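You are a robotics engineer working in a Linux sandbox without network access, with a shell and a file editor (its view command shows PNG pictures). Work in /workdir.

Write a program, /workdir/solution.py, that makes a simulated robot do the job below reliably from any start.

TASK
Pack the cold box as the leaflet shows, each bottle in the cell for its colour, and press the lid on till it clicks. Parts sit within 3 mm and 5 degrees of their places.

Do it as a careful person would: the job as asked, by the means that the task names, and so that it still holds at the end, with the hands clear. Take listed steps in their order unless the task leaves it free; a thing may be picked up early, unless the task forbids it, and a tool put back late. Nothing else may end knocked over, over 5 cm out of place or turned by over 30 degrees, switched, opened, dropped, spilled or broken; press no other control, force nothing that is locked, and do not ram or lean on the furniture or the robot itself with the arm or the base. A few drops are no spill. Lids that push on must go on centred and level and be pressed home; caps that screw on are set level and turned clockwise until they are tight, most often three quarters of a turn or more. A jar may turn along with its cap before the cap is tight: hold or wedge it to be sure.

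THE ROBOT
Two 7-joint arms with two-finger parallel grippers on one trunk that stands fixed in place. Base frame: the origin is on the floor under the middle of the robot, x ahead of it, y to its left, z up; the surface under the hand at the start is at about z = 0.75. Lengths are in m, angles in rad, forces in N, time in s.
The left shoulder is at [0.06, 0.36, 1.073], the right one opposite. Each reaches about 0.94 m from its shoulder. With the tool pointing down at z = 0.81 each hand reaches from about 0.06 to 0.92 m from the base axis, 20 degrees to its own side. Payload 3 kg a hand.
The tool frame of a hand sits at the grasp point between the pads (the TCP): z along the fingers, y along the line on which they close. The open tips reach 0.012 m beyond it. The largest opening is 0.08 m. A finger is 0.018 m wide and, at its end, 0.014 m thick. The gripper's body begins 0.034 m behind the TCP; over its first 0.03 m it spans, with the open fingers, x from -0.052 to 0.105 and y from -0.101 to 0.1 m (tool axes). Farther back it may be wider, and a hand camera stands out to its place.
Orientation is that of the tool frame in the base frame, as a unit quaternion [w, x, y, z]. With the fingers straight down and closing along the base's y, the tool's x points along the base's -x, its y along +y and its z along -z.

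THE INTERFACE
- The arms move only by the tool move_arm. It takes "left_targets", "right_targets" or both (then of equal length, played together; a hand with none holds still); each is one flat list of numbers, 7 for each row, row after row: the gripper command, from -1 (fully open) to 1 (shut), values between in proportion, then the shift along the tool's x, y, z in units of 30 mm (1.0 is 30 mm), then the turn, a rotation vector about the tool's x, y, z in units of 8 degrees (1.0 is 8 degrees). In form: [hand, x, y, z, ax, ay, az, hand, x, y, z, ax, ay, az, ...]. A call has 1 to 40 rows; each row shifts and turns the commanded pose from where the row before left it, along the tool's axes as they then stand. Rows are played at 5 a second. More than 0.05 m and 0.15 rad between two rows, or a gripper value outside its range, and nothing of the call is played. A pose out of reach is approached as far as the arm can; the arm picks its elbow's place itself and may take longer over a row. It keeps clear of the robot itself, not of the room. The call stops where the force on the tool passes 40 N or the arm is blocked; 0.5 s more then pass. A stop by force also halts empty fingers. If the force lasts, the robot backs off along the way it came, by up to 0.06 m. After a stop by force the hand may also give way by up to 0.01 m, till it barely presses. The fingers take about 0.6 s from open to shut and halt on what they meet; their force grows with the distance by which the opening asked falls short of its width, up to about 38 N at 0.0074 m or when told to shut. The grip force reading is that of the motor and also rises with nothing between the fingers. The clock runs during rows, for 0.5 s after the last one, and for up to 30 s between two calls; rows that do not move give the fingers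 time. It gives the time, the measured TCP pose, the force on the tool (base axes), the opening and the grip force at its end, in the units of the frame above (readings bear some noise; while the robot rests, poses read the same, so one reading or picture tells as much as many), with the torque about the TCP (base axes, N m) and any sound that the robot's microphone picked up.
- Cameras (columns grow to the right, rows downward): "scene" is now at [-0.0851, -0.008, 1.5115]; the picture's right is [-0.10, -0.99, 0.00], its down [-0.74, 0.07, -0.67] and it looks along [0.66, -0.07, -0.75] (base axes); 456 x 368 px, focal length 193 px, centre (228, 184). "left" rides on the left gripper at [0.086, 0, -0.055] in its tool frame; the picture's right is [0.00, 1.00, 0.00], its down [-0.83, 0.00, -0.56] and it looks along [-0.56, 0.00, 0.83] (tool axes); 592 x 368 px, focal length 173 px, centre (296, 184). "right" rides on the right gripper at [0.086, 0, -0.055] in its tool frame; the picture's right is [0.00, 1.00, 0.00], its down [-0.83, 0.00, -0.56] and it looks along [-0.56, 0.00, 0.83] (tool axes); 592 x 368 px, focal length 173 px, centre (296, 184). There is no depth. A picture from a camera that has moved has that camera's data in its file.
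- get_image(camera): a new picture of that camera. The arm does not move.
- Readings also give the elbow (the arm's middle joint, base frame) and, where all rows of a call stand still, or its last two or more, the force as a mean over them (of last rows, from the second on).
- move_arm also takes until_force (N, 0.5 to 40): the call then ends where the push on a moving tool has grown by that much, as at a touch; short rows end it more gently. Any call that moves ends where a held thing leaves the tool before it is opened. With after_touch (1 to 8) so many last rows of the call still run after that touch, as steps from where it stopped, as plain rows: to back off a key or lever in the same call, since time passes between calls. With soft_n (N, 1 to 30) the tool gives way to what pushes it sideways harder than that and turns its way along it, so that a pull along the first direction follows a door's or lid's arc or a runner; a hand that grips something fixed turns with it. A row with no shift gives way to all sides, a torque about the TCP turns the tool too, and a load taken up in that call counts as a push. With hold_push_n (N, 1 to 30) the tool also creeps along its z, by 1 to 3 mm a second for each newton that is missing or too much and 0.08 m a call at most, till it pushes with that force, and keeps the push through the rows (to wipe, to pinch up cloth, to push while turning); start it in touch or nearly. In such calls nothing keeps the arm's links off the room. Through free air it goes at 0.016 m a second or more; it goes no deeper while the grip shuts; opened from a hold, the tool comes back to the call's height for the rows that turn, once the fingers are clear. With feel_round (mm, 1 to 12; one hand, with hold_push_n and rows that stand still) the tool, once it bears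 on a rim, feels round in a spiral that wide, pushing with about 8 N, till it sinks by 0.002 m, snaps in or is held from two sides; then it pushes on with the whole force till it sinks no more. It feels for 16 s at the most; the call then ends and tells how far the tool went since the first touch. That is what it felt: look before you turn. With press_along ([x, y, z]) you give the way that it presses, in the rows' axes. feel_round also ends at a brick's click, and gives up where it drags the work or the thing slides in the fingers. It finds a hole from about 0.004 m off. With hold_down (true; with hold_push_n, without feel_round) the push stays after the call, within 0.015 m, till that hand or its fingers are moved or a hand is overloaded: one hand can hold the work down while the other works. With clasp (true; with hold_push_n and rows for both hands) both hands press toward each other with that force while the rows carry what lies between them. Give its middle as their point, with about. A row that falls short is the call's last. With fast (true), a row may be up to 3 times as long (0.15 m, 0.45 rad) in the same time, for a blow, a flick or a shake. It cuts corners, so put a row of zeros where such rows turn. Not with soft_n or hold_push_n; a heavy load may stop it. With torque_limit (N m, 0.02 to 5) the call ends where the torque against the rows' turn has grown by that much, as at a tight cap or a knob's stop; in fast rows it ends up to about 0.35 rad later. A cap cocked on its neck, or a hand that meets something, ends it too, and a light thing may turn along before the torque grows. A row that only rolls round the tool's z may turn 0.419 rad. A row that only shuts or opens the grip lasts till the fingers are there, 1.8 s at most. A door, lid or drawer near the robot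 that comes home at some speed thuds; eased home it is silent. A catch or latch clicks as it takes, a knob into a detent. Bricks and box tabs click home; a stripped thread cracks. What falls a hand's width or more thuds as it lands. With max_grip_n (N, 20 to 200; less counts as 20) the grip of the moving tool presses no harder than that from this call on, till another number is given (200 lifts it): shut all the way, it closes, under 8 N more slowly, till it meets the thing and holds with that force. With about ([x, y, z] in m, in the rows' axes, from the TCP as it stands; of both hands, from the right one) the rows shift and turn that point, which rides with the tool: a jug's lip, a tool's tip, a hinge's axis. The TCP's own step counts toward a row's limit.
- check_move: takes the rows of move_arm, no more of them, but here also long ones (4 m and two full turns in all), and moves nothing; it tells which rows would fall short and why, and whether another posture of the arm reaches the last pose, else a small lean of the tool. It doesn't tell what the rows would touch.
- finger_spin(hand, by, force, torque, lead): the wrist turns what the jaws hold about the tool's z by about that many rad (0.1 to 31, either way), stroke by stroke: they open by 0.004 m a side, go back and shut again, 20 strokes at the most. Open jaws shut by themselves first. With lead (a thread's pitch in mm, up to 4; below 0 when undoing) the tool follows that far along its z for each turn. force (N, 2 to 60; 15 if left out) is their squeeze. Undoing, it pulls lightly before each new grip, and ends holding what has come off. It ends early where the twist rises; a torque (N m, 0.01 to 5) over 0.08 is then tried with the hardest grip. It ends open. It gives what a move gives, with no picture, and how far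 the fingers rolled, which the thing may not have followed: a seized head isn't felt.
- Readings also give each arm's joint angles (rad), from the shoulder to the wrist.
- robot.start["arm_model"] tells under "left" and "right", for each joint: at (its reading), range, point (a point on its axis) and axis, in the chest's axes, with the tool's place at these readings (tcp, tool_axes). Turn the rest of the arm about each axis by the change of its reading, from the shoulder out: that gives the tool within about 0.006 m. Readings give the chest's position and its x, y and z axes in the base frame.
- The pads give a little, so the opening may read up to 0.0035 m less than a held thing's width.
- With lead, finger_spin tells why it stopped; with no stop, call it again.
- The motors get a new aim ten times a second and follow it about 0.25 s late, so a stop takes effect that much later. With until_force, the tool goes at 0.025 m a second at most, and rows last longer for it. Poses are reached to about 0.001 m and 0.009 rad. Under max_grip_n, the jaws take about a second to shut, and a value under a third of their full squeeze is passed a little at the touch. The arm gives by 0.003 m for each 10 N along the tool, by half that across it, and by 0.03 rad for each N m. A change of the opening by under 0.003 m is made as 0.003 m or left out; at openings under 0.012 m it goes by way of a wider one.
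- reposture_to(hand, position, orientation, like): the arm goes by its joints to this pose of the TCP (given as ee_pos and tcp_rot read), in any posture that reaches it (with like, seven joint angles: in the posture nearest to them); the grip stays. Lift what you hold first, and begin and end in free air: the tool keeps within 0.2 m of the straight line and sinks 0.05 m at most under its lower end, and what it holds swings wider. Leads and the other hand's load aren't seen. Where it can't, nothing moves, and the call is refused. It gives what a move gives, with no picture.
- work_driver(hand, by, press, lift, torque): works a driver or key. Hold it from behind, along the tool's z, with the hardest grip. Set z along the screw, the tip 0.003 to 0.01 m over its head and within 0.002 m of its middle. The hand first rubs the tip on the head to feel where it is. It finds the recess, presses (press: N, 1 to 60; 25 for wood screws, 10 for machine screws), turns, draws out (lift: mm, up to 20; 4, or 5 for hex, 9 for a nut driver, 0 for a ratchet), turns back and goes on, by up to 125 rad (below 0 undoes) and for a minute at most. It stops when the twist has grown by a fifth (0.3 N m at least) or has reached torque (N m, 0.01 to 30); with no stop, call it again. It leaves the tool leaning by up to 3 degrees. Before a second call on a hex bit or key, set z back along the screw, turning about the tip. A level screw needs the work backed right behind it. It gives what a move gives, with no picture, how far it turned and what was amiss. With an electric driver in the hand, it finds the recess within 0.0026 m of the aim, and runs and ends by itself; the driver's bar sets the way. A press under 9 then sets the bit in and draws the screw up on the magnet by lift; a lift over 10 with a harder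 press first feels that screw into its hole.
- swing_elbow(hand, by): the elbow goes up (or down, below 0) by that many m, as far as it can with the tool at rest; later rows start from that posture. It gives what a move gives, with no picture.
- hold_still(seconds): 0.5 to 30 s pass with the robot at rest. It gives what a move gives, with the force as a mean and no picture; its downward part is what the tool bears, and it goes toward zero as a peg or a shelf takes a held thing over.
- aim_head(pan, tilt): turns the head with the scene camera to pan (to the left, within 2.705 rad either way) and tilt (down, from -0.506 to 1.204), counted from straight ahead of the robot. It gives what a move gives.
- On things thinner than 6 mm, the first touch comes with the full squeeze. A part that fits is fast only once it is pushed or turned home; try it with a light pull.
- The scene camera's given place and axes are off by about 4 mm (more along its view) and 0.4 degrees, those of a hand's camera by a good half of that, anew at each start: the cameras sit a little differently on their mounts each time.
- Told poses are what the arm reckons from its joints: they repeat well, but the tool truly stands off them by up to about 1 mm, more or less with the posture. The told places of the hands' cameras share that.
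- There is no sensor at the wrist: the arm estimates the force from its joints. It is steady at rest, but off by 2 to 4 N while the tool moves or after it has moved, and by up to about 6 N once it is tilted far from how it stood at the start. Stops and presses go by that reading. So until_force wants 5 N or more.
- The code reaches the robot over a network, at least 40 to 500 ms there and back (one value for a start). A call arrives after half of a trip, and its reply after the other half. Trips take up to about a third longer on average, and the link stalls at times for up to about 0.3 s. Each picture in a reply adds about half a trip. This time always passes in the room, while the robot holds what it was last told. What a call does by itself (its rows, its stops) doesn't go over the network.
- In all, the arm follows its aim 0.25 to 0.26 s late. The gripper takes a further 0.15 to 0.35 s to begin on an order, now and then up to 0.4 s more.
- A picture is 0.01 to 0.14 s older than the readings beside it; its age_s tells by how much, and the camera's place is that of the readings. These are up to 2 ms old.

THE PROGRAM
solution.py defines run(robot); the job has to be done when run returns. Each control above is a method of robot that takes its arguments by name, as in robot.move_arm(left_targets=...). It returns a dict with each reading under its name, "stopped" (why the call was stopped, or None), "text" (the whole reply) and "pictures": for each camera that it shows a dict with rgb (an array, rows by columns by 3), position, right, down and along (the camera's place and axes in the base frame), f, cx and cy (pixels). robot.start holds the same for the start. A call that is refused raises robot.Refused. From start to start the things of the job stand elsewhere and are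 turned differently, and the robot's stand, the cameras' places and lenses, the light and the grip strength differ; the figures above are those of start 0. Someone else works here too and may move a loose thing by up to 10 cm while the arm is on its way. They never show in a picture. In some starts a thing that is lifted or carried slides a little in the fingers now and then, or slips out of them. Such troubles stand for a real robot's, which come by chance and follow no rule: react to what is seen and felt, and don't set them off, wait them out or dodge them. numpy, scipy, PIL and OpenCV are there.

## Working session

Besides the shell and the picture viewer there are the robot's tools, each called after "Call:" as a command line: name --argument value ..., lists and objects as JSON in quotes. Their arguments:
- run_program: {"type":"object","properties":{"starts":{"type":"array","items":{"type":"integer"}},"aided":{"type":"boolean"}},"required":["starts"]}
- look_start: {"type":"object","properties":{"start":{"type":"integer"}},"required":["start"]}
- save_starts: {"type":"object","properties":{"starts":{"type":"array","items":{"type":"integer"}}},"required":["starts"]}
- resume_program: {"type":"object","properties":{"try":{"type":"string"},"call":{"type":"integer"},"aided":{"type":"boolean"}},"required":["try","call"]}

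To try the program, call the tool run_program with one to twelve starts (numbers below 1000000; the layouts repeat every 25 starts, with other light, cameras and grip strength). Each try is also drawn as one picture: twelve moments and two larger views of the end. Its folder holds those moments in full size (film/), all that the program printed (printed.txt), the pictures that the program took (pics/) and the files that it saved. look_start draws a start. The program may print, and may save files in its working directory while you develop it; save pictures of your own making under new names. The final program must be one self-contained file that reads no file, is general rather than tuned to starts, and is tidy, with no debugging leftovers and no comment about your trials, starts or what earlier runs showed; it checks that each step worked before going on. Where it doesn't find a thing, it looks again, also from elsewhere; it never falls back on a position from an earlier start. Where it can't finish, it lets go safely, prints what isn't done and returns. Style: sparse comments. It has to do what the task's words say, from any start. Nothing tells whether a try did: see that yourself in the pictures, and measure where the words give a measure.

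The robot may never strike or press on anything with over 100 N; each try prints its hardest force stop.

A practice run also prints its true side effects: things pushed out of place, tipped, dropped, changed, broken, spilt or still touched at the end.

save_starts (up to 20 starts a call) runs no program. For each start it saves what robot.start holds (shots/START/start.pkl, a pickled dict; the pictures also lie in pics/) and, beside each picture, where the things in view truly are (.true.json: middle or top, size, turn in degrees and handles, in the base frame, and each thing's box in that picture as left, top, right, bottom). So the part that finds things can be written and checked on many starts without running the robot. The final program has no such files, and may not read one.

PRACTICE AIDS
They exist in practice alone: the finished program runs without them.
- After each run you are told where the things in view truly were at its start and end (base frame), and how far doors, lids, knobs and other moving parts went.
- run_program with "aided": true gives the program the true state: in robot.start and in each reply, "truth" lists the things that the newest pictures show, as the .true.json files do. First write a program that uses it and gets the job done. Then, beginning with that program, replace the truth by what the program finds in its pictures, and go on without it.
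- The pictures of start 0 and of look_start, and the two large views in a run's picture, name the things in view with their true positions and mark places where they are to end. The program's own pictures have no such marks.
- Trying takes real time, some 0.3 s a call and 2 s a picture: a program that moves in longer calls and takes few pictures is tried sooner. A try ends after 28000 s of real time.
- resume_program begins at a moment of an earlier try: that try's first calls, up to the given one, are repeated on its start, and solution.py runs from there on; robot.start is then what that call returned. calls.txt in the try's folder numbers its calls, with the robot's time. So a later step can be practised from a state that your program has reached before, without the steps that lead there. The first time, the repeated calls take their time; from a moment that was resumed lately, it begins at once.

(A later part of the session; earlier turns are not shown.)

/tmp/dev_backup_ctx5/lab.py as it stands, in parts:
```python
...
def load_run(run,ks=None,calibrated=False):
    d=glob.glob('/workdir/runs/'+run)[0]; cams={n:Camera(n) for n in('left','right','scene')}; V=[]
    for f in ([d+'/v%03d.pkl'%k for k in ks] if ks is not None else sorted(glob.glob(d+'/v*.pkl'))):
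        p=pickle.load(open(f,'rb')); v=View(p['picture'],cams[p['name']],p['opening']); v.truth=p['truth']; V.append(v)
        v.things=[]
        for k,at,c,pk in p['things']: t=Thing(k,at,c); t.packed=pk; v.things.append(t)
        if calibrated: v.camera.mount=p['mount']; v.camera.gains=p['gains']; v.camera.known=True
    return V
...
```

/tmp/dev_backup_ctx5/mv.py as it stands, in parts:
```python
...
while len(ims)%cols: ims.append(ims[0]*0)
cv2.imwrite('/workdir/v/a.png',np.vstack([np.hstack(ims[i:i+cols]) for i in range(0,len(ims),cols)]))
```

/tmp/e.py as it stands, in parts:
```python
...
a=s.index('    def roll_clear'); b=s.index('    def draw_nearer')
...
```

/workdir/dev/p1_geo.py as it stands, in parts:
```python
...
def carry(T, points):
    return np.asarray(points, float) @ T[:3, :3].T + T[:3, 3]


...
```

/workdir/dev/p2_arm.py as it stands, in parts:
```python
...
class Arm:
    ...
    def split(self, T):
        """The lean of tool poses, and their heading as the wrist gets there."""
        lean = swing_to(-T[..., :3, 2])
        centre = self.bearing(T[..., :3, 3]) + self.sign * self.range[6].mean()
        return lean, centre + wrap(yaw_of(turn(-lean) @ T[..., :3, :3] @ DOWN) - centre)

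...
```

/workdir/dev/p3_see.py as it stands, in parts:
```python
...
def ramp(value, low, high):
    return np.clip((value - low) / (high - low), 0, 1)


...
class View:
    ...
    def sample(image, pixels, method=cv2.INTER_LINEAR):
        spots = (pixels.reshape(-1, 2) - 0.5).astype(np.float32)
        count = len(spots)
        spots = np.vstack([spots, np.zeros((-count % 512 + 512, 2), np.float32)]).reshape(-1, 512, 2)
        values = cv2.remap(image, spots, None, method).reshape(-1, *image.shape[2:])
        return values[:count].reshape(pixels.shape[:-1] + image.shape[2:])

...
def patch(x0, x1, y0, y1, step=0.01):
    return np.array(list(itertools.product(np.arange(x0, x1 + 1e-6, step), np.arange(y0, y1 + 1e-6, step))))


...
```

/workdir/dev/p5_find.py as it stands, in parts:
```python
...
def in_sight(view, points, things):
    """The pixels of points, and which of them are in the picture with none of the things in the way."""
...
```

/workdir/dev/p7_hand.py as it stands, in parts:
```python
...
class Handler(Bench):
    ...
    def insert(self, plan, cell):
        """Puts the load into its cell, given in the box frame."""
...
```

Call:
run_program --starts '[150,151,152,153,154,155,156,157,158,159,160,161]' --aided true

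```text
start 150: the program ran to its end; ended at 162 s after 95 calls; force stops 0; side effects: none; picture: runs/071_start150/film.png
truly, at the start (base frame, m): long divider middle [0.672, 0.148, 0.787], turned -135.0 degrees; short divider middle [0.679, 0.233, 0.787], turned -135.0 degrees; short divider middle [0.587, 0.142, 0.787], turned -135.0 degrees; ice pack middle [0.469, -0.023, 0.802], turned -135.0 degrees; ice pack middle [0.412, -0.08, 0.802], turned -135.0 degrees; pink yoghurt bottle middle [0.531, -0.285, 0.805], turned 46.0 degrees; yellow yoghurt bottle middle [0.392, -0.272, 0.771], turned -47.0 degrees; green yoghurt bottle middle [0.621, -0.109, 0.805], turned -3.0 degrees; yellow yoghurt bottle middle [0.62, -0.269, 0.796], turned -132.0 degrees; green yoghurt bottle middle [0.417, -0.336, 0.796], turned 30.0 degrees; pink yoghurt bottle middle [0.518, -0.129, 0.805], turned -135.0 degrees; temperature logger middle [0.54, 0.033, 0.803], turned -135.0 degrees; cold box lid middle [0.953, 0.33, 0.795], turned 4.0 degrees; cold box leaflet middle [0.659, -0.373, 0.883], turned -135.0 degrees; packing board middle [0.695, 0.083, 0.767], turned -135.0 degrees; cold box middle [0.739, 0.039, 0.801], turned -135.0 degrees
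truly, at the end (base frame, m): long divider middle [0.675, 0.125, 0.773], turned -136.0 degrees; short divider middle [0.698, 0.205, 0.776], turned -136.0 degrees; short divider middle [0.62, 0.092, 0.783], turned -100.0 degrees; ice pack middle [0.469, -0.023, 0.802], turned -135.0 degrees; ice pack middle [0.412, -0.08, 0.802], turned -135.0 degrees; pink yoghurt bottle middle [0.531, -0.285, 0.805], turned 46.0 degrees; yellow yoghurt bottle middle [0.392, -0.272, 0.771], turned -47.0 degrees; green yoghurt bottle middle [0.621, -0.109, 0.805], turned -3.0 degrees; yellow yoghurt bottle middle [0.62, -0.269, 0.796], turned -132.0 degrees; green yoghurt bottle middle [0.417, -0.336, 0.796], turned 30.0 degrees; pink yoghurt bottle middle [0.518, -0.129, 0.805], turned -135.0 degrees; temperature logger middle [0.54, 0.033, 0.803], turned -135.0 degrees; cold box lid middle [0.953, 0.33, 0.795], turned 4.0 degrees; cold box leaflet middle [0.659, -0.373, 0.883], turned -135.0 degrees
The box is packed and shut.

start 151: the program ran to its end; ended at 151 s after 88 calls; force stops 0; side effects: none; picture: runs/071_start151/film.png
truly, at the start (base frame, m): long divider middle [0.421, 0.48, 0.787], turned -90.0 degrees; short divider middle [0.365, 0.545, 0.787], turned -90.0 degrees; short divider middle [0.365, 0.415, 0.787], turned -90.0 degrees; ice pack middle [0.398, 0.215, 0.802], turned -90.0 degrees; ice pack middle [0.398, 0.135, 0.802], turned -90.0 degrees; pink yoghurt bottle middle [0.603, 0.009, 0.796], turned -171.0 degrees; yellow yoghurt bottle middle [0.569, 0.172, 0.805], turned 2.0 degrees; green yoghurt bottle middle [0.493, 0.198, 0.805], turned -84.0 degrees; yellow yoghurt bottle middle [0.586, 0.25, 0.805], turned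 -90.0 degrees; green yoghurt bottle middle [0.586, 0.1, 0.805], turned -90.0 degrees; pink yoghurt bottle middle [0.419, 0.062, 0.805], turned 99.0 degrees; temperature logger middle [0.408, 0.305, 0.803], turned -90.0 degrees; cold box lid middle [0.468, 0.782, 0.795], turned 94.0 degrees; packing board middle [0.483, 0.45, 0.767], turned -90.0 degrees; cold box middle [0.545, 0.45, 0.801], turned -90.0 degrees; cold box leaflet middle [0.78, 0.102, 0.883], turned -90.0 degrees
truly, at the end (base frame, m): long divider middle [0.546, 0.451, 0.803], turned -90.0 degrees; short divider middle [0.505, 0.471, 0.842], turned -153.0 degrees; short divider middle [0.442, 0.407, 0.783], turned -117.0 degrees; ice pack middle [0.398, 0.215, 0.802], turned -90.0 degrees; ice pack middle [0.398, 0.135, 0.802], turned -90.0 degrees; pink yoghurt bottle middle [0.603, 0.009, 0.796], turned -171.0 degrees; yellow yoghurt bottle middle [0.569, 0.172, 0.805], turned 2.0 degrees; green yoghurt bottle middle [0.493, 0.198, 0.805], turned -84.0 degrees; yellow yoghurt bottle middle [0.586, 0.25, 0.805], turned -90.0 degrees; green yoghurt bottle middle [0.586, 0.1, 0.805], turned -90.0 degrees; pink yoghurt bottle middle [0.419, 0.062, 0.805], turned 99.0 degrees; temperature logger middle [0.408, 0.305, 0.803], turned -90.0 degrees; cold box lid middle [0.468, 0.782, 0.795], turned 94.0 degrees; cold box middle [0.546, 0.451, 0.801], turned -90.0 degrees; packing board middle [0.483, 0.45, 0.767], turned -90.0 degrees
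The box is packed and shut.

start 152: the program ran to its end; ended at 193 s after 97 calls; force stops 0; side effects: none; picture: runs/071_start152/film.png
truly, at the start (base frame, m): long divider middle [0.743, 0.148, 0.787], turned -135.0 degrees; short divider middle [0.75, 0.233, 0.787], turned -135.0 degrees; short divider middle [0.658, 0.141, 0.787], turned -135.0 degrees; ice pack middle [0.54, -0.023, 0.802], turned -135.0 degrees; ice pack middle [0.483, -0.08, 0.802], turned -135.0 degrees; pink yoghurt bottle middle [0.667, -0.202, 0.805], turned 78.0 degrees; yellow yoghurt bottle middle [0.585, -0.136, 0.805], turned -133.0 degrees; green yoghurt bottle middle [0.408, -0.087, 0.805], turned 170.0 degrees; yellow yoghurt bottle middle [0.734, -0.148, 0.805], turned 36.0 degrees; green yoghurt bottle middle [0.599, -0.274, 0.805], turned -135.0 degrees; pink yoghurt bottle middle [0.624, -0.059, 0.805], turned 39.0 degrees; temperature logger middle [0.61, 0.033, 0.803], turned -135.0 degrees; cold box lid middle [0.964, 0.318, 0.795], turned -95.0 degrees; cold box leaflet middle [0.736, -0.375, 0.883], turned -135.0 degrees; packing board middle [0.766, 0.083, 0.767], turned -135.0 degrees; cold box middle [0.81, 0.039, 0.801], turned -135.0 degrees
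truly, at the end (base frame, m): long divider middle [0.81, 0.04, 0.803], turned -135.0 degrees; short divider middle [0.749, 0.233, 0.787], turned -135.0 degrees; short divider middle [0.757, 0.01, 0.836], turned 153.0 degrees; ice pack middle [0.54, -0.023, 0.802], turned -135.0 degrees; ice pack middle [0.483, -0.08, 0.802], turned -135.0 degrees; pink yoghurt bottle middle [0.667, -0.202, 0.805], turned 77.0 degrees; yellow yoghurt bottle middle [0.585, -0.136, 0.805], turned -133.0 degrees; green yoghurt bottle middle [0.408, -0.087, 0.805], turned 170.0 degrees; yellow yoghurt bottle middle [0.734, -0.148, 0.805], turned 36.0 degrees; green yoghurt bottle middle [0.599, -0.274, 0.805], turned -135.0 degrees; pink yoghurt bottle middle [0.624, -0.059, 0.805], turned 39.0 degrees; temperature logger middle [0.61, 0.033, 0.803], turned -135.0 degrees; cold box lid middle [0.964, 0.318, 0.795], turned -95.0 degrees
The box is packed and shut.

start 153: the program ran to its end; ended at 151 s after 95 calls; force stops 0; side effects: none; picture: runs/071_start153/film.png
truly, at the start (base frame, m): long divider middle [0.672, 0.148, 0.787], turned -135.0 degrees; short divider middle [0.679, 0.233, 0.787], turned -135.0 degrees; short divider middle [0.587, 0.141, 0.787], turned -135.0 degrees; ice pack middle [0.469, -0.023, 0.802], turned -135.0 degrees; ice pack middle [0.412, -0.08, 0.802], turned -135.0 degrees; pink yoghurt bottle middle [0.638, -0.248, 0.795], turned -43.0 degrees; yellow yoghurt bottle middle [0.408, -0.178, 0.805], turned -59.0 degrees; green yoghurt bottle middle [0.571, -0.076, 0.805], turned -135.0 degrees; yellow yoghurt bottle middle [0.636, -0.142, 0.805], turned -9.0 degrees; green yoghurt bottle middle [0.432, -0.332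, 0.796], turned 59.0 degrees; pink yoghurt bottle middle [0.348, -0.116, 0.805], turned -117.0 degrees; temperature logger middle [0.54, 0.033, 0.803], turned -135.0 degrees; cold box lid middle [0.937, 0.337, 0.795], turned 32.0 degrees; cold box leaflet middle [0.659, -0.373, 0.883], turned -135.0 degrees; cold box middle [0.739, 0.039, 0.801], turned -135.0 degrees
truly, at the end (base frame, m): long divider middle [0.659, 0.156, 0.776], turned -143.0 degrees; short divider middle [0.677, 0.232, 0.787], turned -135.0 degrees; short divider middle [0.653, 0.081, 0.776], turned -135.0 degrees; ice pack middle [0.469, -0.023, 0.802], turned -135.0 degrees; ice pack middle [0.412, -0.08, 0.802], turned -135.0 degrees; pink yoghurt bottle middle [0.638, -0.248, 0.795], turned -43.0 degrees; yellow yoghurt bottle middle [0.408, -0.178, 0.805], turned -59.0 degrees; green yoghurt bottle middle [0.571, -0.076, 0.805], turned -135.0 degrees; yellow yoghurt bottle middle [0.636, -0.142, 0.805], turned -9.0 degrees; green yoghurt bottle middle [0.432, -0.332, 0.796], turned 59.0 degrees; pink yoghurt bottle middle [0.348, -0.116, 0.805], turned -117.0 degrees; temperature logger middle [0.54, 0.033, 0.803], turned -135.0 degrees; cold box lid middle [0.937, 0.337, 0.795], turned 32.0 degrees; cold box leaflet middle [0.659, -0.373, 0.883], turned -135.0 degrees
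The box is packed and shut.

start 154: the program ran to its end; ended at 157 s after 88 calls; force stops 0; side effects: none; picture: runs/071_start154/film.png
truly, at the start (base frame, m): long divider middle [0.371, 0.53, 0.787], turned -90.0 degrees; short divider middle [0.315, 0.595, 0.787], turned -90.0 degrees; short divider middle [0.315, 0.465, 0.787], turned -90.0 degrees; ice pack middle [0.348, 0.265, 0.802], turned -90.0 degrees; ice pack middle [0.348, 0.185, 0.802], turned -90.0 degrees; pink yoghurt bottle middle [0.569, 0.236, 0.805], turned 55.0 degrees; yellow yoghurt bottle middle [0.455, 0.043, 0.771], turned 178.0 degrees; green yoghurt bottle middle [0.397, 0.047, 0.771], turned 2.0 degrees; yellow yoghurt bottle middle [0.536, 0.3, 0.805], turned -90.0 degrees; green yoghurt bottle middle [0.544, 0.041, 0.771], turned -1.0 degrees; pink yoghurt bottle middle [0.289, 0.125, 0.805], turned 95.0 degrees; temperature logger middle [0.358, 0.355, 0.803], turned -90.0 degrees; cold box lid middle [0.447, 0.816, 0.795], turned 171.0 degrees; cold box middle [0.495, 0.5, 0.801], turned -90.0 degrees; packing board middle [0.433, 0.5, 0.767], turned -90.0 degrees; cold box leaflet middle [0.73, 0.152, 0.883], turned -90.0 degrees
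truly, at the end (base frame, m): long divider middle [0.496, 0.501, 0.803], turned -90.0 degrees; short divider middle [0.474, 0.524, 0.838], turned -101.0 degrees; short divider middle [0.363, 0.448, 0.772], turned -103.0 degrees; ice pack middle [0.348, 0.265, 0.802], turned -90.0 degrees; ice pack middle [0.348, 0.185, 0.802], turned -90.0 degrees; pink yoghurt bottle middle [0.569, 0.236, 0.805], turned 55.0 degrees; yellow yoghurt bottle middle [0.455, 0.043, 0.771], turned 178.0 degrees; green yoghurt bottle middle [0.397, 0.047, 0.771], turned 2.0 degrees; yellow yoghurt bottle middle [0.536, 0.3, 0.805], turned -90.0 degrees; green yoghurt bottle middle [0.544, 0.041, 0.771], turned -1.0 degrees; pink yoghurt bottle middle [0.289, 0.125, 0.805], turned 95.0 degrees; temperature logger middle [0.358, 0.355, 0.803], turned -90.0 degrees; cold box lid middle [0.447, 0.816, 0.795], turned 171.0 degrees; cold box middle [0.496, 0.501, 0.801], turned -90.0 degrees; packing board middle [0.433, 0.5, 0.767], turned -90.0 degrees; woven sack middle [0.792, 0.605, 1.122]
The box is packed and shut.

start 155: the program ran to its end; ended at 176 s after 95 calls; force stops 0; side effects: none; picture: runs/071_start155/film.png
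truly, at the start (base frame, m): long divider middle [0.672, 0.219, 0.787], turned -135.0 degrees; short divider middle [0.679, 0.304, 0.787], turned -135.0 degrees; short divider middle [0.587, 0.212, 0.787], turned -135.0 degrees; ice pack middle [0.469, 0.047, 0.802], turned -135.0 degrees; ice pack middle [0.412, -0.009, 0.802], turned -135.0 degrees; pink yoghurt bottle middle [0.573, -0.114, 0.805], turned -135.0 degrees; yellow yoghurt bottle middle [0.449, -0.148, 0.805], turned -171.0 degrees; green yoghurt bottle middle [0.491, 0.151, 0.805], turned 46.0 degrees; yellow yoghurt bottle middle [0.668, -0.153, 0.796], turned -128.0 degrees; green yoghurt bottle middle [0.495, -0.243, 0.796], turned -128.0 degrees; pink yoghurt bottle middle [0.518, -0.059, 0.805], turned -135.0 degrees; temperature logger middle [0.539, 0.104, 0.803], turned -135.0 degrees; cold box lid middle [0.96, 0.338, 0.795], turned -123.0 degrees; cold box leaflet middle [0.659, -0.303, 0.883], turned -135.0 degrees; packing board middle [0.695, 0.154, 0.767], turned -135.0 degrees; cold box middle [0.739, 0.11, 0.801], turned -135.0 degrees
truly, at the end (base frame, m): long divider middle [0.654, 0.237, 0.776], turned -135.0 degrees; short divider middle [0.65, 0.335, 0.754], turned -135.0 degrees; short divider middle [0.554, 0.243, 0.753], turned -135.0 degrees; ice pack middle [0.469, 0.047, 0.802], turned -135.0 degrees; ice pack middle [0.412, -0.009, 0.802], turned -135.0 degrees; pink yoghurt bottle middle [0.573, -0.114, 0.805], turned -135.0 degrees; yellow yoghurt bottle middle [0.449, -0.148, 0.805], turned -171.0 degrees; green yoghurt bottle middle [0.491, 0.151, 0.805], turned 46.0 degrees; yellow yoghurt bottle middle [0.668, -0.153, 0.796], turned -128.0 degrees;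 green yoghurt bottle middle [0.495, -0.243, 0.796], turned -128.0 degrees; pink yoghurt bottle middle [0.518, -0.059, 0.805], turned -135.0 degrees; temperature logger middle [0.54, 0.104, 0.803], turned -135.0 degrees; cold box lid middle [0.96, 0.338, 0.795], turned -123.0 degrees
The box is packed and shut.

start 156: the program ran to its end; ended at 196 s after 96 calls; force stops 0; side effects: none; picture: runs/071_start156/film.png
truly, at the start (base frame, m): long divider middle [0.708, 0.042, 0.787], turned -135.0 degrees; short divider middle [0.714, 0.127, 0.787], turned -135.0 degrees; short divider middle [0.622, 0.035, 0.787], turned -135.0 degrees; ice pack middle [0.504, -0.129, 0.802], turned -135.0 degrees; ice pack middle [0.448, -0.186, 0.802], turned -135.0 degrees; pink yoghurt bottle middle [0.609, -0.291, 0.805], turned -135.0 degrees; yellow yoghurt bottle middle [0.457, -0.286, 0.805], turned 127.0 degrees; green yoghurt bottle middle [0.614, -0.16, 0.805], turned 169.0 degrees; yellow yoghurt bottle middle [0.662, -0.238, 0.805], turned -135.0 degrees; green yoghurt bottle middle [0.707, -0.337, 0.793], turned -133.0 degrees; pink yoghurt bottle middle [0.559, -0.244, 0.805], turned -17.0 degrees; temperature logger middle [0.575, -0.073, 0.803], turned -135.0 degrees; cold box lid middle [0.921, 0.168, 0.795], turned -45.0 degrees; cold box leaflet middle [0.702, -0.494, 0.883], turned -135.0 degrees; cold box middle [0.774, -0.067, 0.801], turned -135.0 degrees; packing board middle [0.73, -0.023, 0.767], turned -135.0 degrees
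truly, at the end (base frame, m): long divider middle [0.774, -0.067, 0.803], turned -135.0 degrees; short divider middle [0.736, 0.108, 0.778], turned -135.0 degrees; short divider middle [0.69, 0.029, 0.779], turned -174.0 degrees; ice pack middle [0.504, -0.129, 0.802], turned -135.0 degrees; ice pack middle [0.448, -0.186, 0.802], turned -135.0 degrees; pink yoghurt bottle middle [0.609, -0.291, 0.805], turned -135.0 degrees; yellow yoghurt bottle middle [0.457, -0.286, 0.805], turned 127.0 degrees; green yoghurt bottle middle [0.614, -0.16, 0.805], turned 169.0 degrees; yellow yoghurt bottle middle [0.662, -0.238, 0.805], turned -135.0 degrees; green yoghurt bottle middle [0.707, -0.337, 0.793], turned -133.0 degrees; pink yoghurt bottle middle [0.559, -0.244, 0.805], turned -17.0 degrees; temperature logger middle [0.575, -0.073, 0.803], turned -135.0 degrees; cold box lid middle [0.921, 0.168, 0.795], turned -45.0 degrees; cold box leaflet middle [0.702, -0.494, 0.883], turned -135.0 degrees
The box is packed and shut.

start 157: the program ran to its end; ended at 177 s after 97 calls; force stops 0; side effects: none; picture: runs/071_start157/film.png
truly, at the start (base frame, m): long divider middle [0.672, 0.077, 0.787], turned -135.0 degrees; short divider middle [0.679, 0.163, 0.787], turned -135.0 degrees; short divider middle [0.587, 0.071, 0.787], turned -135.0 degrees; ice pack middle [0.469, -0.094, 0.802], turned -135.0 degrees; ice pack middle [0.412, -0.151, 0.802], turned -135.0 degrees; pink yoghurt bottle middle [0.612, -0.278, 0.805], turned 122.0 degrees; yellow yoghurt bottle middle [0.587, -0.014, 0.805], turned 33.0 degrees; green yoghurt bottle middle [0.568, -0.122, 0.805], turned -29.0 degrees; yellow yoghurt bottle middle [0.46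, -0.436, 0.796], turned -153.0 degrees; green yoghurt bottle middle [0.546, -0.317, 0.805], turned -102.0 degrees; pink yoghurt bottle middle [0.482, -0.012, 0.805], turned 46.0 degrees; temperature logger middle [0.54, -0.037, 0.803], turned -135.0 degrees; cold box lid middle [0.931, 0.252, 0.795], turned -20.0 degrees; cold box leaflet middle [0.67, -0.46, 0.883], turned -136.0 degrees; packing board middle [0.695, 0.012, 0.767], turned -135.0 degrees; cold box middle [0.739, -0.032, 0.801], turned -135.0 degrees
truly, at the end (base frame, m): long divider middle [0.739, -0.031, 0.803], turned -135.0 degrees; short divider middle [0.681, 0.165, 0.787], turned -135.0 degrees; short divider middle [0.659, 0.017, 0.776], turned -135.0 degrees; ice pack middle [0.469, -0.094, 0.802], turned -135.0 degrees; ice pack middle [0.412, -0.151, 0.802], turned -135.0 degrees; pink yoghurt bottle middle [0.612, -0.278, 0.805], turned 122.0 degrees; yellow yoghurt bottle middle [0.587, -0.014, 0.805], turned 33.0 degrees; green yoghurt bottle middle [0.568, -0.122, 0.805], turned -29.0 degrees; yellow yoghurt bottle middle [0.46, -0.436, 0.796], turned -153.0 degrees; green yoghurt bottle middle [0.546, -0.317, 0.805], turned -102.0 degrees; pink yoghurt bottle middle [0.482, -0.012, 0.805], turned 46.0 degrees; temperature logger middle [0.54, -0.037, 0.803], turned -135.0 degrees; cold box lid middle [0.931, 0.252, 0.795], turned -20.0 degrees; cold box leaflet middle [0.67, -0.46, 0.883], turned -136.0 degrees
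The box is packed and shut.

start 158: the program ran to its end; ended at 179 s after 95 calls; force stops 0; side effects: none; picture: runs/071_start158/film.png
truly, at the start (base frame, m): long divider middle [0.672, 0.148, 0.787], turned -135.0 degrees; short divider middle [0.679, 0.233, 0.787], turned -135.0 degrees; short divider middle [0.587, 0.142, 0.787], turned -135.0 degrees; ice pack middle [0.469, -0.023, 0.802], turned -135.0 degrees; ice pack middle [0.412, -0.08, 0.802], turned -135.0 degrees; pink yoghurt bottle middle [0.524, -0.261, 0.805], turned 16.0 degrees; yellow yoghurt bottle middle [0.369, -0.252, 0.771], turned -46.0 degrees; green yoghurt bottle middle [0.495, -0.123, 0.805], turned 65.0 degrees; yellow yoghurt bottle middle [0.686, -0.197, 0.794], turned -31.0 degrees; green yoghurt bottle middle [0.46, -0.306, 0.796], turned -145.0 degrees; pink yoghurt bottle middle [0.552, -0.19, 0.805], turned 151.0 degrees; temperature logger middle [0.54, 0.033, 0.803], turned -135.0 degrees; cold box lid middle [0.904, 0.325, 0.795], turned 5.0 degrees; cold box leaflet middle [0.659, -0.374, 0.883], turned -135.0 degrees; cold box middle [0.739, 0.039, 0.801], turned -135.0 degrees; packing board middle [0.695, 0.083, 0.767], turned -135.0 degrees
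truly, at the end (base frame, m): long divider middle [0.739, 0.04, 0.803], turned -135.0 degrees; short divider middle [0.727, 0.155, 0.776], turned -135.0 degrees; short divider middle [0.558, 0.174, 0.754], turned -135.0 degrees; ice pack middle [0.469, -0.023, 0.802], turned -135.0 degrees; ice pack middle [0.412, -0.08, 0.802], turned -135.0 degrees; pink yoghurt bottle middle [0.524, -0.261, 0.805], turned 16.0 degrees; yellow yoghurt bottle middle [0.369, -0.252, 0.771], turned -46.0 degrees; green yoghurt bottle middle [0.495, -0.123, 0.805], turned 65.0 degrees; yellow yoghurt bottle middle [0.686, -0.197, 0.794], turned -31.0 degrees; green yoghurt bottle middle [0.46, -0.306, 0.796], turned -145.0 degrees; pink yoghurt bottle middle [0.552, -0.19, 0.805], turned 151.0 degrees; temperature logger middle [0.54, 0.033, 0.803], turned -135.0 degrees; cold box lid middle [0.904, 0.325, 0.795], turned 5.0 degrees; cold box leaflet middle [0.659, -0.374, 0.883], turned -135.0 degrees
The box is packed and shut.

start 159: the program ran to its end; ended at 161 s after 95 calls; force stops 0; side effects: none; picture: runs/071_start159/film.png
truly, at the start (base frame, m): long divider middle [0.672, 0.148, 0.787], turned -135.0 degrees; short divider middle [0.679, 0.233, 0.787], turned -135.0 degrees; short divider middle [0.587, 0.141, 0.787], turned -135.0 degrees; ice pack middle [0.469, -0.023, 0.802], turned -135.0 degrees; ice pack middle [0.412, -0.08, 0.802], turned -135.0 degrees; pink yoghurt bottle middle [0.573, -0.185, 0.805], turned -135.0 degrees; yellow yoghurt bottle middle [0.357, -0.24, 0.771], turned -46.0 degrees; green yoghurt bottle middle [0.359, -0.126, 0.805], turned 82.0 degrees; yellow yoghurt bottle middle [0.626, -0.132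, 0.805], turned -135.0 degrees; green yoghurt bottle middle [0.481, -0.305, 0.796], turned -81.0 degrees; pink yoghurt bottle middle [0.535, -0.102, 0.805], turned -34.0 degrees; temperature logger middle [0.54, 0.033, 0.803], turned -135.0 degrees; cold box lid middle [0.892, 0.325, 0.795], turned -160.0 degrees; packing board middle [0.695, 0.083, 0.767], turned -135.0 degrees; cold box middle [0.739, 0.039, 0.801], turned -135.0 degrees; cold box leaflet middle [0.659, -0.373, 0.883], turned -135.0 degrees
truly, at the end (base frame, m): long divider middle [0.741, 0.054, 0.801], turned -143.0 degrees; short divider middle [0.722, 0.15, 0.775], turned -135.0 degrees; short divider middle [0.724, 0.024, 0.794], turned 74.0 degrees; ice pack middle [0.469, -0.023, 0.802], turned -135.0 degrees; ice pack middle [0.412, -0.08, 0.802], turned -135.0 degrees; pink yoghurt bottle middle [0.573, -0.185, 0.805], turned -135.0 degrees; yellow yoghurt bottle middle [0.357, -0.24, 0.771], turned -46.0 degrees; green yoghurt bottle middle [0.359, -0.126, 0.805], turned 82.0 degrees; yellow yoghurt bottle middle [0.626, -0.132, 0.805], turned -135.0 degrees; green yoghurt bottle middle [0.481, -0.305, 0.796], turned -81.0 degrees; pink yoghurt bottle middle [0.535, -0.102, 0.805], turned -34.0 degrees; temperature logger middle [0.54, 0.033, 0.803], turned -135.0 degrees; cold box lid middle [0.892, 0.325, 0.795], turned -160.0 degrees; cold box leaflet middle [0.659, -0.373, 0.883], turned -135.0 degrees
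The box is packed and shut.

start 160: the program ran to its end; ended at 187 s after 97 calls; force stops 0; side effects: none; picture: runs/071_start160/film.png
truly, at the start (base frame, m): long divider middle [0.521, 0.18, 0.787], turned -90.0 degrees; short divider middle [0.465, 0.245, 0.787], turned -90.0 degrees; short divider middle [0.465, 0.115, 0.787], turned -90.0 degrees; ice pack middle [0.498, -0.085, 0.802], turned -90.0 degrees; ice pack middle [0.498, -0.165, 0.802], turned -90.0 degrees; pink yoghurt bottle middle [0.686, -0.125, 0.805], turned -90.0 degrees; yellow yoghurt bottle middle [0.455, -0.319, 0.771], turned -179.0 degrees; green yoghurt bottle middle [0.608, -0.05, 0.805], turned -90.0 degrees; yellow yoghurt bottle middle [0.686, -0.05, 0.805], turned -90.0 degrees; green yoghurt bottle middle [0.701, -0.33, 0.796], turned 42.0 degrees; pink yoghurt bottle middle [0.661, -0.209, 0.805], turned -179.0 degrees; temperature logger middle [0.508, 0.005, 0.803], turned -90.0 degrees; cold box lid middle [0.639, 0.458, 0.795], turned 104.0 degrees; woven sack middle [0.942, 0.255, 1.122]; cold box leaflet middle [0.861, -0.201, 0.883], turned -89.0 degrees; cold box middle [0.645, 0.15, 0.801], turned -90.0 degrees
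truly, at the end (base frame, m): long divider middle [0.521, 0.181, 0.787], turned -90.0 degrees; short divider middle [0.558, 0.25, 0.802], turned 0.0 degrees; short divider middle [0.484, 0.121, 0.787], turned -81.0 degrees; ice pack middle [0.498, -0.085, 0.802], turned -90.0 degrees; ice pack middle [0.498, -0.165, 0.802], turned -90.0 degrees; pink yoghurt bottle middle [0.686, -0.125, 0.805], turned -90.0 degrees; yellow yoghurt bottle middle [0.455, -0.319, 0.771], turned -179.0 degrees; green yoghurt bottle middle [0.608, -0.05, 0.805], turned -90.0 degrees; yellow yoghurt bottle middle [0.686, -0.05, 0.805], turned -90.0 degrees; green yoghurt bottle middle [0.701, -0.33, 0.796], turned 42.0 degrees; pink yoghurt bottle middle [0.661, -0.209, 0.805], turned -179.0 degrees; temperature logger middle [0.508, 0.005, 0.803], turned -90.0 degrees; cold box lid middle [0.639, 0.458, 0.795], turned 104.0 degrees
The box is packed and shut.

start 161: the program ran to its end; ended at 234 s after 98 calls; force stops 0; side effects: none; picture: runs/071_start161/film.png
truly, at the start (base frame, m): long divider middle [0.708, 0.112, 0.787], turned -135.0 degrees; short divider middle [0.714, 0.198, 0.787], turned -135.0 degrees; short divider middle [0.622, 0.106, 0.787], turned -135.0 degrees; ice pack middle [0.504, -0.059, 0.802], turned -135.0 degrees; ice pack middle [0.448, -0.115, 0.802], turned -135.0 degrees; pink yoghurt bottle middle [0.605, -0.247, 0.805], turned -172.0 degrees; yellow yoghurt bottle middle [0.366, -0.137, 0.805], turned -17.0 degrees; green yoghurt bottle middle [0.6, -0.126, 0.805], turned -33.0 degrees; yellow yoghurt bottle middle [0.662, -0.167, 0.805], turned -135.0 degrees; green yoghurt bottle middle [0.532, -0.353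, 0.796], turned -70.0 degrees; pink yoghurt bottle middle [0.566, -0.18, 0.805], turned 130.0 degrees; temperature logger middle [0.575, -0.002, 0.803], turned -135.0 degrees; cold box lid middle [0.955, 0.274, 0.795], turned 66.0 degrees; cold box leaflet middle [0.694, -0.408, 0.883], turned -135.0 degrees; cold box middle [0.774, 0.004, 0.801], turned -135.0 degrees; packing board middle [0.73, 0.047, 0.767], turned -135.0 degrees
truly, at the end (base frame, m): long divider middle [0.774, 0.004, 0.803], turned -135.0 degrees; short divider middle [0.753, 0.148, 0.776], turned -132.0 degrees; ice pack middle [0.504, -0.059, 0.802], turned -135.0 degrees; ice pack middle [0.448, -0.115, 0.802], turned -135.0 degrees; pink yoghurt bottle middle [0.605, -0.247, 0.805], turned -172.0 degrees; yellow yoghurt bottle middle [0.366, -0.137, 0.805], turned -17.0 degrees; green yoghurt bottle middle [0.6, -0.126, 0.805], turned -33.0 degrees; yellow yoghurt bottle middle [0.662, -0.167, 0.805], turned -135.0 degrees; green yoghurt bottle middle [0.532, -0.353, 0.796], turned -70.0 degrees; pink yoghurt bottle middle [0.566, -0.18, 0.805], turned 130.0 degrees; temperature logger middle [0.575, -0.002, 0.803], turned -135.0 degrees; cold box lid middle [0.955, 0.274, 0.795], turned 65.0 degrees; cold box leaflet middle [0.694, -0.408, 0.883], turned -135.0 degrees
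The box is packed and shut.
```

```bash
cd /workdir; for d in runs/071_*; do echo $d; grep -h -E 'DROPPED|TRUTH|OTHER|CRASH' $d/log.txt | cut -d' ' -f2- | cut -c1-150 | awk '{ if ($0 ~ /TRUTH/ && $0 ~ /0.759, 0.815/ && ($0 ~ /-1(79|80)\.[0-9] 28/)) next; print }'; done
```

```text
runs/071_start150
87.0 #50 v18 DROPPED long divider views 15 19 from [-0.6 0.5 105.7] -179
87.0 #50 v18 TRUTH long divider [-15.1 -106.8 14.0] [0.166, 0.003, 0.056] -135 63 [0.759, 0.787]
#72 v24 DROPPED short divider views 21 25 from [-79.9 -139.2 105.8] 160
#72 v24 TRUTH short divider [-87.1 -145.3 17.0] [0.099, 0.003, 0.056] -137 55 [0.759, 0.793]
#94 v30 DROPPED short divider views 27 31 from [28.2 -68.6 106.0] 125
#94 v30 TRUTH short divider [-87.8 -146.0 17.0] [0.099, 0.003, 0.056] -136 56 [0.759, 0.793]
#94 v30 TRUTH short divider [47.2 -120.8 24.0] [0.099, 0.003, 0.056] -100 71 [0.76, 0.806]
runs/071_start151
#65 v21 DROPPED short divider views 18 22 from [-36.5 -27.7 105.5] 104
#65 v21 TRUTH short divider [-20.5 -40.1 83.0] [0.099, 0.003, 0.056] -153 96 [0.828, 0.856]
#65 v21 TRUTH short divider [35.3 -180.1 27.9] [0.099, 0.003, 0.056] -90 0 [0.759, 0.815]
#87 v27 DROPPED short divider views 24 28 from [32.9 -86.1 105.6] 132
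#87 v27 TRUTH short divider [-20.5 -40.1 83.0] [0.099, 0.003, 0.056] -153 96 [0.828, 0.856]
#87 v27 TRUTH short divider [43.5 -103.1 23.9] [0.099, 0.003, 0.056] -117 33 [0.759, 0.808]
runs/071_start152
#74 v24 DROPPED short divider views 21 25 from [-88.5 -166.6 141.3] 173
#96 v30 DROPPED short divider views 27 31 from [24.7 -13.5 106.3] 96.4
#96 v30 TRUTH short divider [57.8 -16.7 77.0] [0.099, 0.003, 0.056] 153 94 [0.822, 0.85]
runs/071_start153
80.8 #50 v18 DROPPED long divider views 15 19 from [-29.7 -122.3 106.0] 180
80.8 #50 v18 TRUTH long divider [-30.6 -150.0 17.2] [0.166, 0.003, 0.056] -135 90 [0.775, 0.778]
#72 v24 DROPPED short divider views 21 25 from [-83.7 -150.8 106.8] 166
#94 v30 DROPPED short divider views 27 31 from [29.7 -81.2 105.8] 131
#94 v30 TRUTH short divider [30.9 -89.8 17.2] [0.099, 0.003, 0.056] -135 57 [0.759, 0.792]
runs/071_start154
#65 v21 DROPPED short divider views 18 22 from [-35.8 -23.3 105.6] 102
#65 v21 TRUTH short divider [-24.4 -22.0 79.0] [0.099, 0.003, 0.056] -101 103 [0.828, 0.848]
#87 v27 DROPPED short divider views 24 28 from [27.3 -120.6 141.4] 152
#87 v27 TRUTH short divider [-24.4 -22.0 79.0] [0.099, 0.003, 0.056] -101 103 [0.828, 0.848]
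#87 v27 TRUTH short divider [52.0 -132.7 13.0] [0.099, 0.003, 0.056] -103 90 [0.759, 0.784]
runs/071_start155
94.0 #50 v18 DROPPED long divider views 15 19 from [-14.5 -61.8 105.9] -179
94.0 #50 v18 TRUTH long divider [-29.8 -150.9 17.2] [0.166, 0.003, 0.056] -135 90 [0.775, 0.778]
#72 v24 DROPPED short divider views 21 25 from [-77.6 -139.4 106.0] 160
#72 v24 TRUTH short divider [-95.1 -222.7 -4.8] [0.099, 0.003, 0.056] -135 117 [0.74, 0.768]
#94 v30 DROPPED short divider views 27 31 from [36.1 -179.6 106.9] -179
#94 v30 TRUTH short divider [-95.1 -222.7 -4.8] [0.099, 0.003, 0.056] -135 117 [0.74, 0.768]
#94 v30 TRUTH short divider [37.8 -224.8 -5.7] [0.099, 0.003, 0.056] -135 117 [0.739, 0.767]
runs/071_start156
#73 v24 DROPPED short divider views 21 25 from [2.6 -78.9 106.1] 128
#73 v24 TRUTH short divider [-8.6 -128.2 20.2] [0.099, 0.003, 0.056] -173 92 [0.775, 0.782]
#95 v30 DROPPED short divider views 27 31 from [-77.6 -154.6 106.0] 167
#95 v30 TRUTH short divider [-97.0 -151.5 19.1] [0.099, 0.003, 0.056] -135 90 [0.774, 0.782]
#95 v30 TRUTH short divider [-8.6 -128.2 20.2] [0.099, 0.003, 0.056] -174 95 [0.775, 0.782]
runs/071_start157
#73 v24 DROPPED short divider views 21 25 from [-1.4 -69.3 106.4] 125
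#73 v24 TRUTH short divider [22.4 -90.2 17.2] [0.099, 0.003, 0.056] -135 57 [0.759, 0.792]
#96 v30 DROPPED short divider views 27 31 from [-75.5 -151.5 106.3] 166
#96 v30 TRUTH short divider [22.4 -90.2 17.2] [0.099, 0.003, 0.056] -135 57 [0.759, 0.792]
runs/071_start158
#72 v24 DROPPED short divider views 21 25 from [-62.9 -97.1 105.5] 138
#72 v24 TRUTH short divider [-73.6 -89.5 17.0] [0.099, 0.003, 0.056] -135 57 [0.759, 0.792]
#94 v30 DROPPED short divider views 27 31 from [33.8 -179.6 106.6] 180
#94 v30 TRUTH short divider [-73.6 -89.5 17.0] [0.099, 0.003, 0.056] -135 57 [0.759, 0.792]
#94 v30 TRUTH short divider [32.5 -222.4 -4.9] [0.099, 0.003, 0.056] -135 117 [0.74, 0.768]
runs/071_start159
87.8 #50 v18 DROPPED long divider views 15 19 from [0.8 -0.7 105.6] -180
87.8 #50 v18 TRUTH long divider [-12.3 -10.4 41.9] [0.166, 0.003, 0.056] -143 92 [0.775, 0.828]
#72 v24 DROPPED short divider views 21 25 from [-51.8 -70.0 105.8] 124
#72 v24 TRUTH short divider [-66.0 -92.5 17.0] [0.099, 0.003, 0.056] -135 57 [0.759, 0.792]
#94 v30 DROPPED short divider views 27 31 from [26.4 -28.6 106.1] 104
#94 v30 TRUTH short divider [-66.7 -91.8 16.0] [0.099, 0.003, 0.056] -135 57 [0.759, 0.792]
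#94 v30 TRUTH short divider [20.9 -1.2 34.9] [0.099, 0.003, 0.056] 74 82 [0.777, 0.812]
runs/071_start160
97.4 #50 v18 DROPPED long divider views 15 19 from [-30.6 -124.3 50.4] -180
97.4 #50 v18 TRUTH long divider [-31.0 -123.6 28.1] [0.166, 0.003, 0.056] -90 4 [0.759, 0.815]
#73 v24 DROPPED short divider views 21 25 from [24.5 -143.9 106.4] 17.9
#73 v24 TRUTH short divider [29.0 -161.6 28.1] [0.099, 0.003, 0.056] -81 0 [0.759, 0.815]
#96 v30 DROPPED short divider views 27 31 from [-40.2 -95.5 105.6] 139
#96 v30 TRUTH short divider [-100.0 -87.6 43.1] [0.099, 0.003, 0.056] 0 90 [0.759, 0.845]
#96 v30 TRUTH short divider [29.0 -161.6 28.1] [0.099, 0.003, 0.056] -81 0 [0.759, 0.815]
runs/071_start161
#74 v24 DROPPED short divider views 21 25 from [-42.8 -53.4 141.2] 116
#74 v24 TRUTH short divider [-87.1 -116.3 17.2] [0.099, 0.003, 0.056] -132 90 [0.775, 0.778]
#97 v30 DROPPED short divider views 27 31 from [28.4 -69.0 105.9] 125
#97 v30 TRUTH short divider [-87.1 -116.3 17.2] [0.099, 0.003, 0.056] -132 90 [0.775, 0.778]
#97 v30 TRUTH short divider [72.7 -129.1 49.2] [0.099, 0.003, 0.056] 95 90 [0.759, 0.858]
```

```bash
cd /workdir/dev; cat mv.py; python - <<'E'
from lab import *
ims=[]
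for run,k in [('071_start150',16),('071_start153',16),('071_start156',22),('071_start158',22),('071_start158',28),('071_start154',25),('071_start159',28),('071_start161',28),('071_start152',28),('071_start160',28),('071_start151',25),('071_start157',24)]:
    v=load_run(run,[k],True)[0]
    im=np.clip(v.rgb[...,::-1],0,255).astype(np.uint8)[::-1,::-1][50:,96:496]
    im=cv2.resize(im,None,fx=1.25,fy=1.25,interpolation=cv2.INTER_CUBIC); cv2.putText(im,run[-3:]+' %d'%k,(3,15),0,.5,(0,0,255),1); ims.append(im)
cv2.imwrite('/workdir/v/a.png',np.vstack([np.hstack(ims[i:i+4]) for i in (0,4,8)]))
E
```

```text
import sys,pickle,cv2,numpy as np,glob
run,s,cols=sys.argv[1],float(sys.argv[2]),int(sys.argv[3])
d=glob.glob('/workdir/runs/'+run)[0]
fs=[d+'/v%03d.pkl'%int(k) for k in sys.argv[4:]] or sorted(glob.glob(d+'/v*.pkl'))
ims=[]
for f in fs:
    i=np.ascontiguousarray(pickle.load(open(f,'rb'))['picture']['rgb'][::-1,::-1,::-1]); i=cv2.resize(i,None,fx=s,fy=s,interpolation=cv2.INTER_CUBIC if s>1 else cv2.INTER_AREA)
    cv2.putText(i,f[-7:-4],(3,14),0,.5,(0,0,255),1); ims.append(i)
while len(ims)%cols: ims.append(ims[0]*0)
cv2.imwrite('/workdir/v/a.png',np.vstack([np.hstack(ims[i:i+cols]) for i in range(0,len(ims),cols)]))
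```

View /workdir/v/a.png

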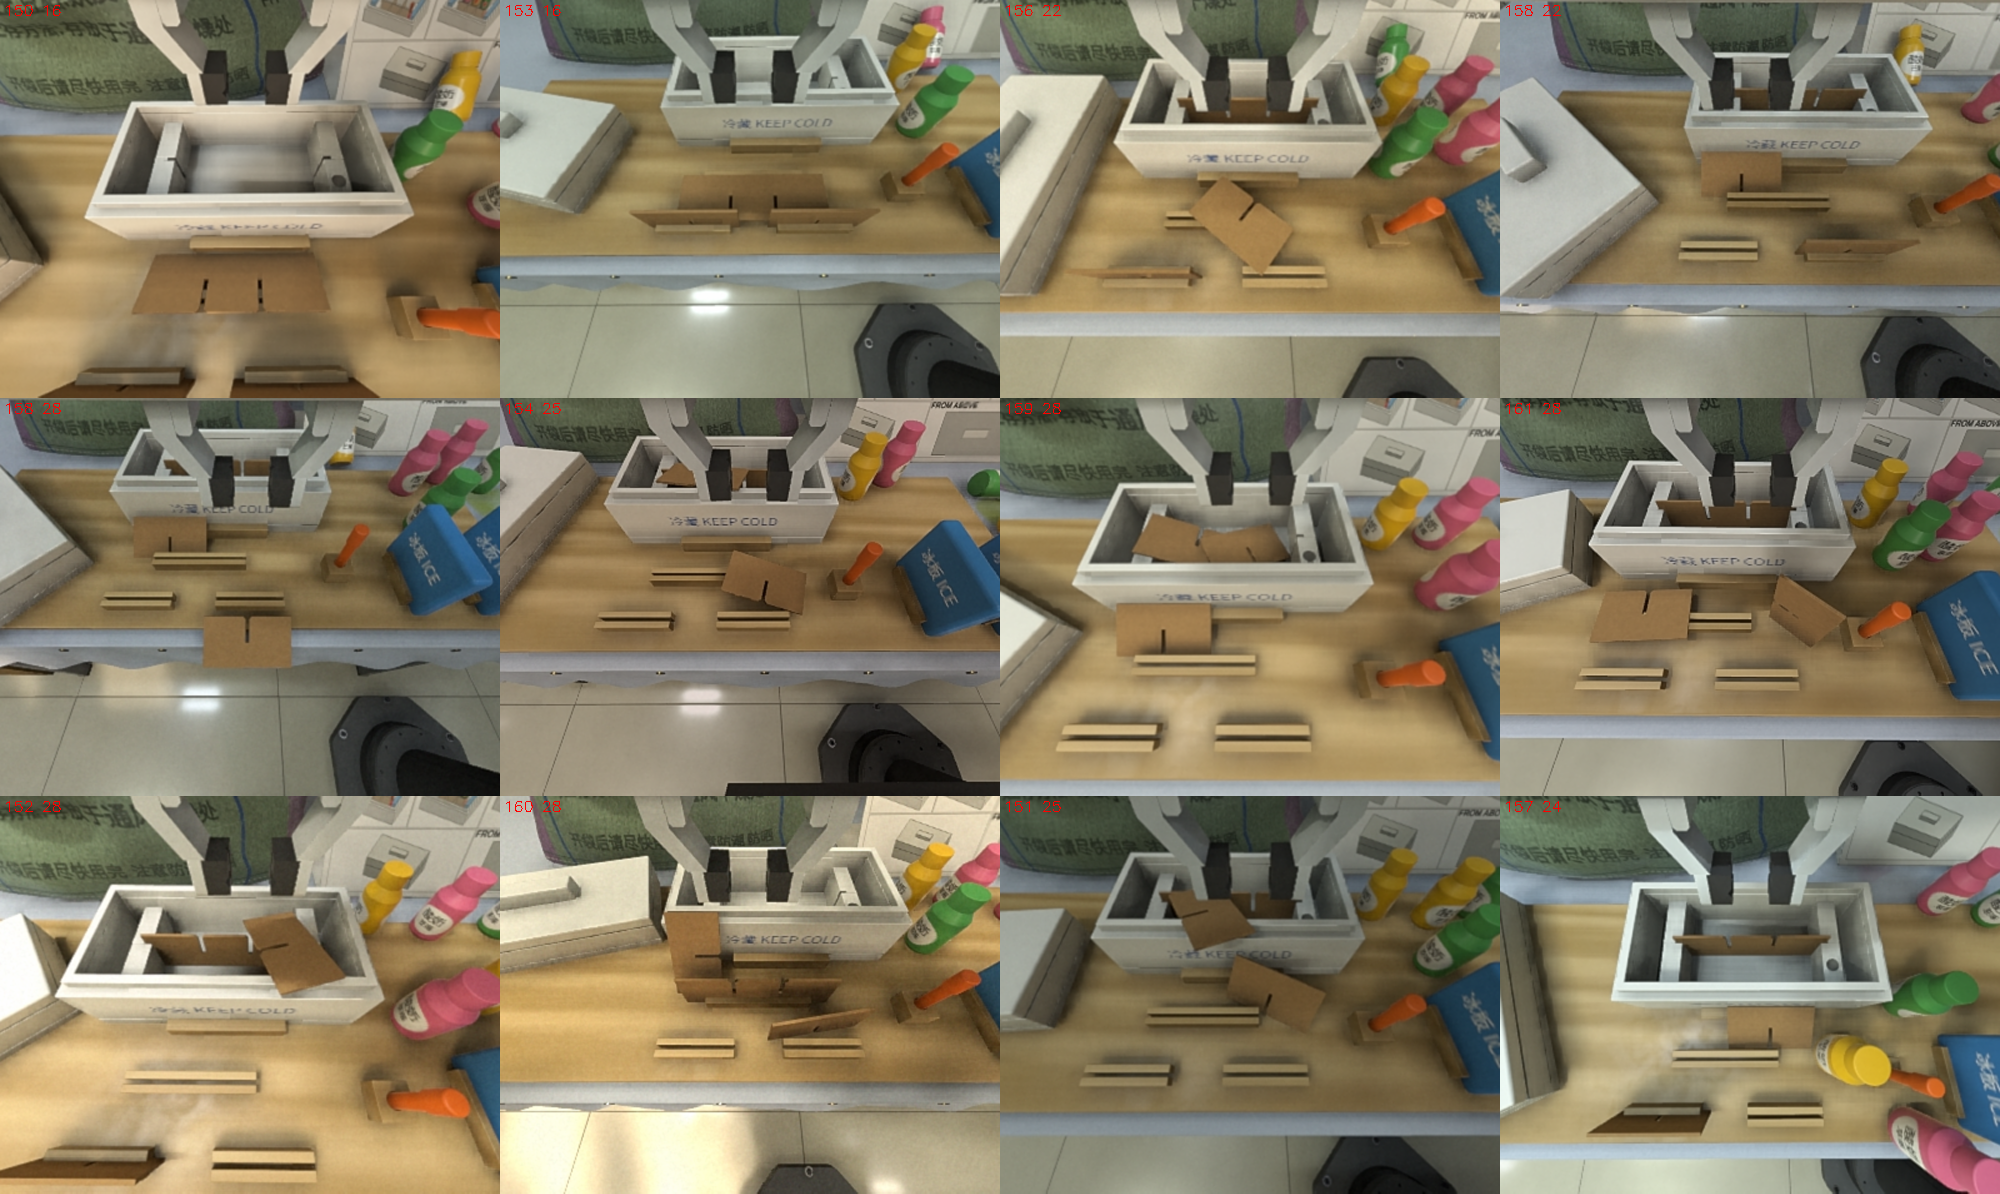

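```bash
cd /workdir/dev; python - <<'E'
from lab import *
ims=[]
for run,k in [('071_start150',16),('071_start153',16),('071_start156',22),('071_start158',22),('071_start158',28),('071_start154',25),('071_start159',28),('071_start161',28),('071_start152',28),('071_start160',28),('071_start151',25),('071_start157',24)]:
    v=load_run(run,[k],True)[0]
    bal=cv2.GaussianBlur(v.rgb,(0,0),1.0)*v.camera.gains/255
    h,s,val=cv2.split(cv2.cvtColor(bal,cv2.COLOR_RGB2HSV))
    B=[t for t in v.things if t.kind=='board'][0]
    px,seen=in_sight(v,carry(B.at,np.insert(patch(-.2,.2,-.2,-.07),2,0.001,axis=1)),v.things)
    ref=np.median(View.sample(h,px)[seen]); print(run,k,ref,np.median(View.sample(s,px)[seen]))
    im=cv2.applyColorMap((ramp(h,ref-14,ref+6)*255).astype(np.uint8),cv2.COLORMAP_JET)*((s>.28)&(h<60))[...,None].astype(np.uint8)
    im=im[::-1,::-1][50:,96:496]
    im=cv2.resize(im,None,fx=1.0,fy=1.0,interpolation=cv2.INTER_CUBIC); cv2.putText(im,run[-3:]+' %d'%k,(3,15),0,.5,(255,255,255),1); ims.append(im)
cv2.imwrite('/workdir/v/a.png',np.vstack([np.hstack(ims[i:i+4]) for i in (0,4,8)]))
E
```

```text
071_start150 16 35.389168 0.39632666
071_start153 16 35.589645 0.43365052
071_start156 22 36.996895 0.413608
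071_start158 22 35.394318 0.42372516
071_start158 28 35.554222 0.42949688
071_start154 25 36.317337 0.43131942
071_start159 28 35.879955 0.38259122
071_start161 28 34.938858 0.42632264
071_start152 28 36.834606 0.33299962
071_start160 28 35.949387 0.43102187
071_start151 25 35.960915 0.41662335
071_start157 24 37.187477 0.32854524
```

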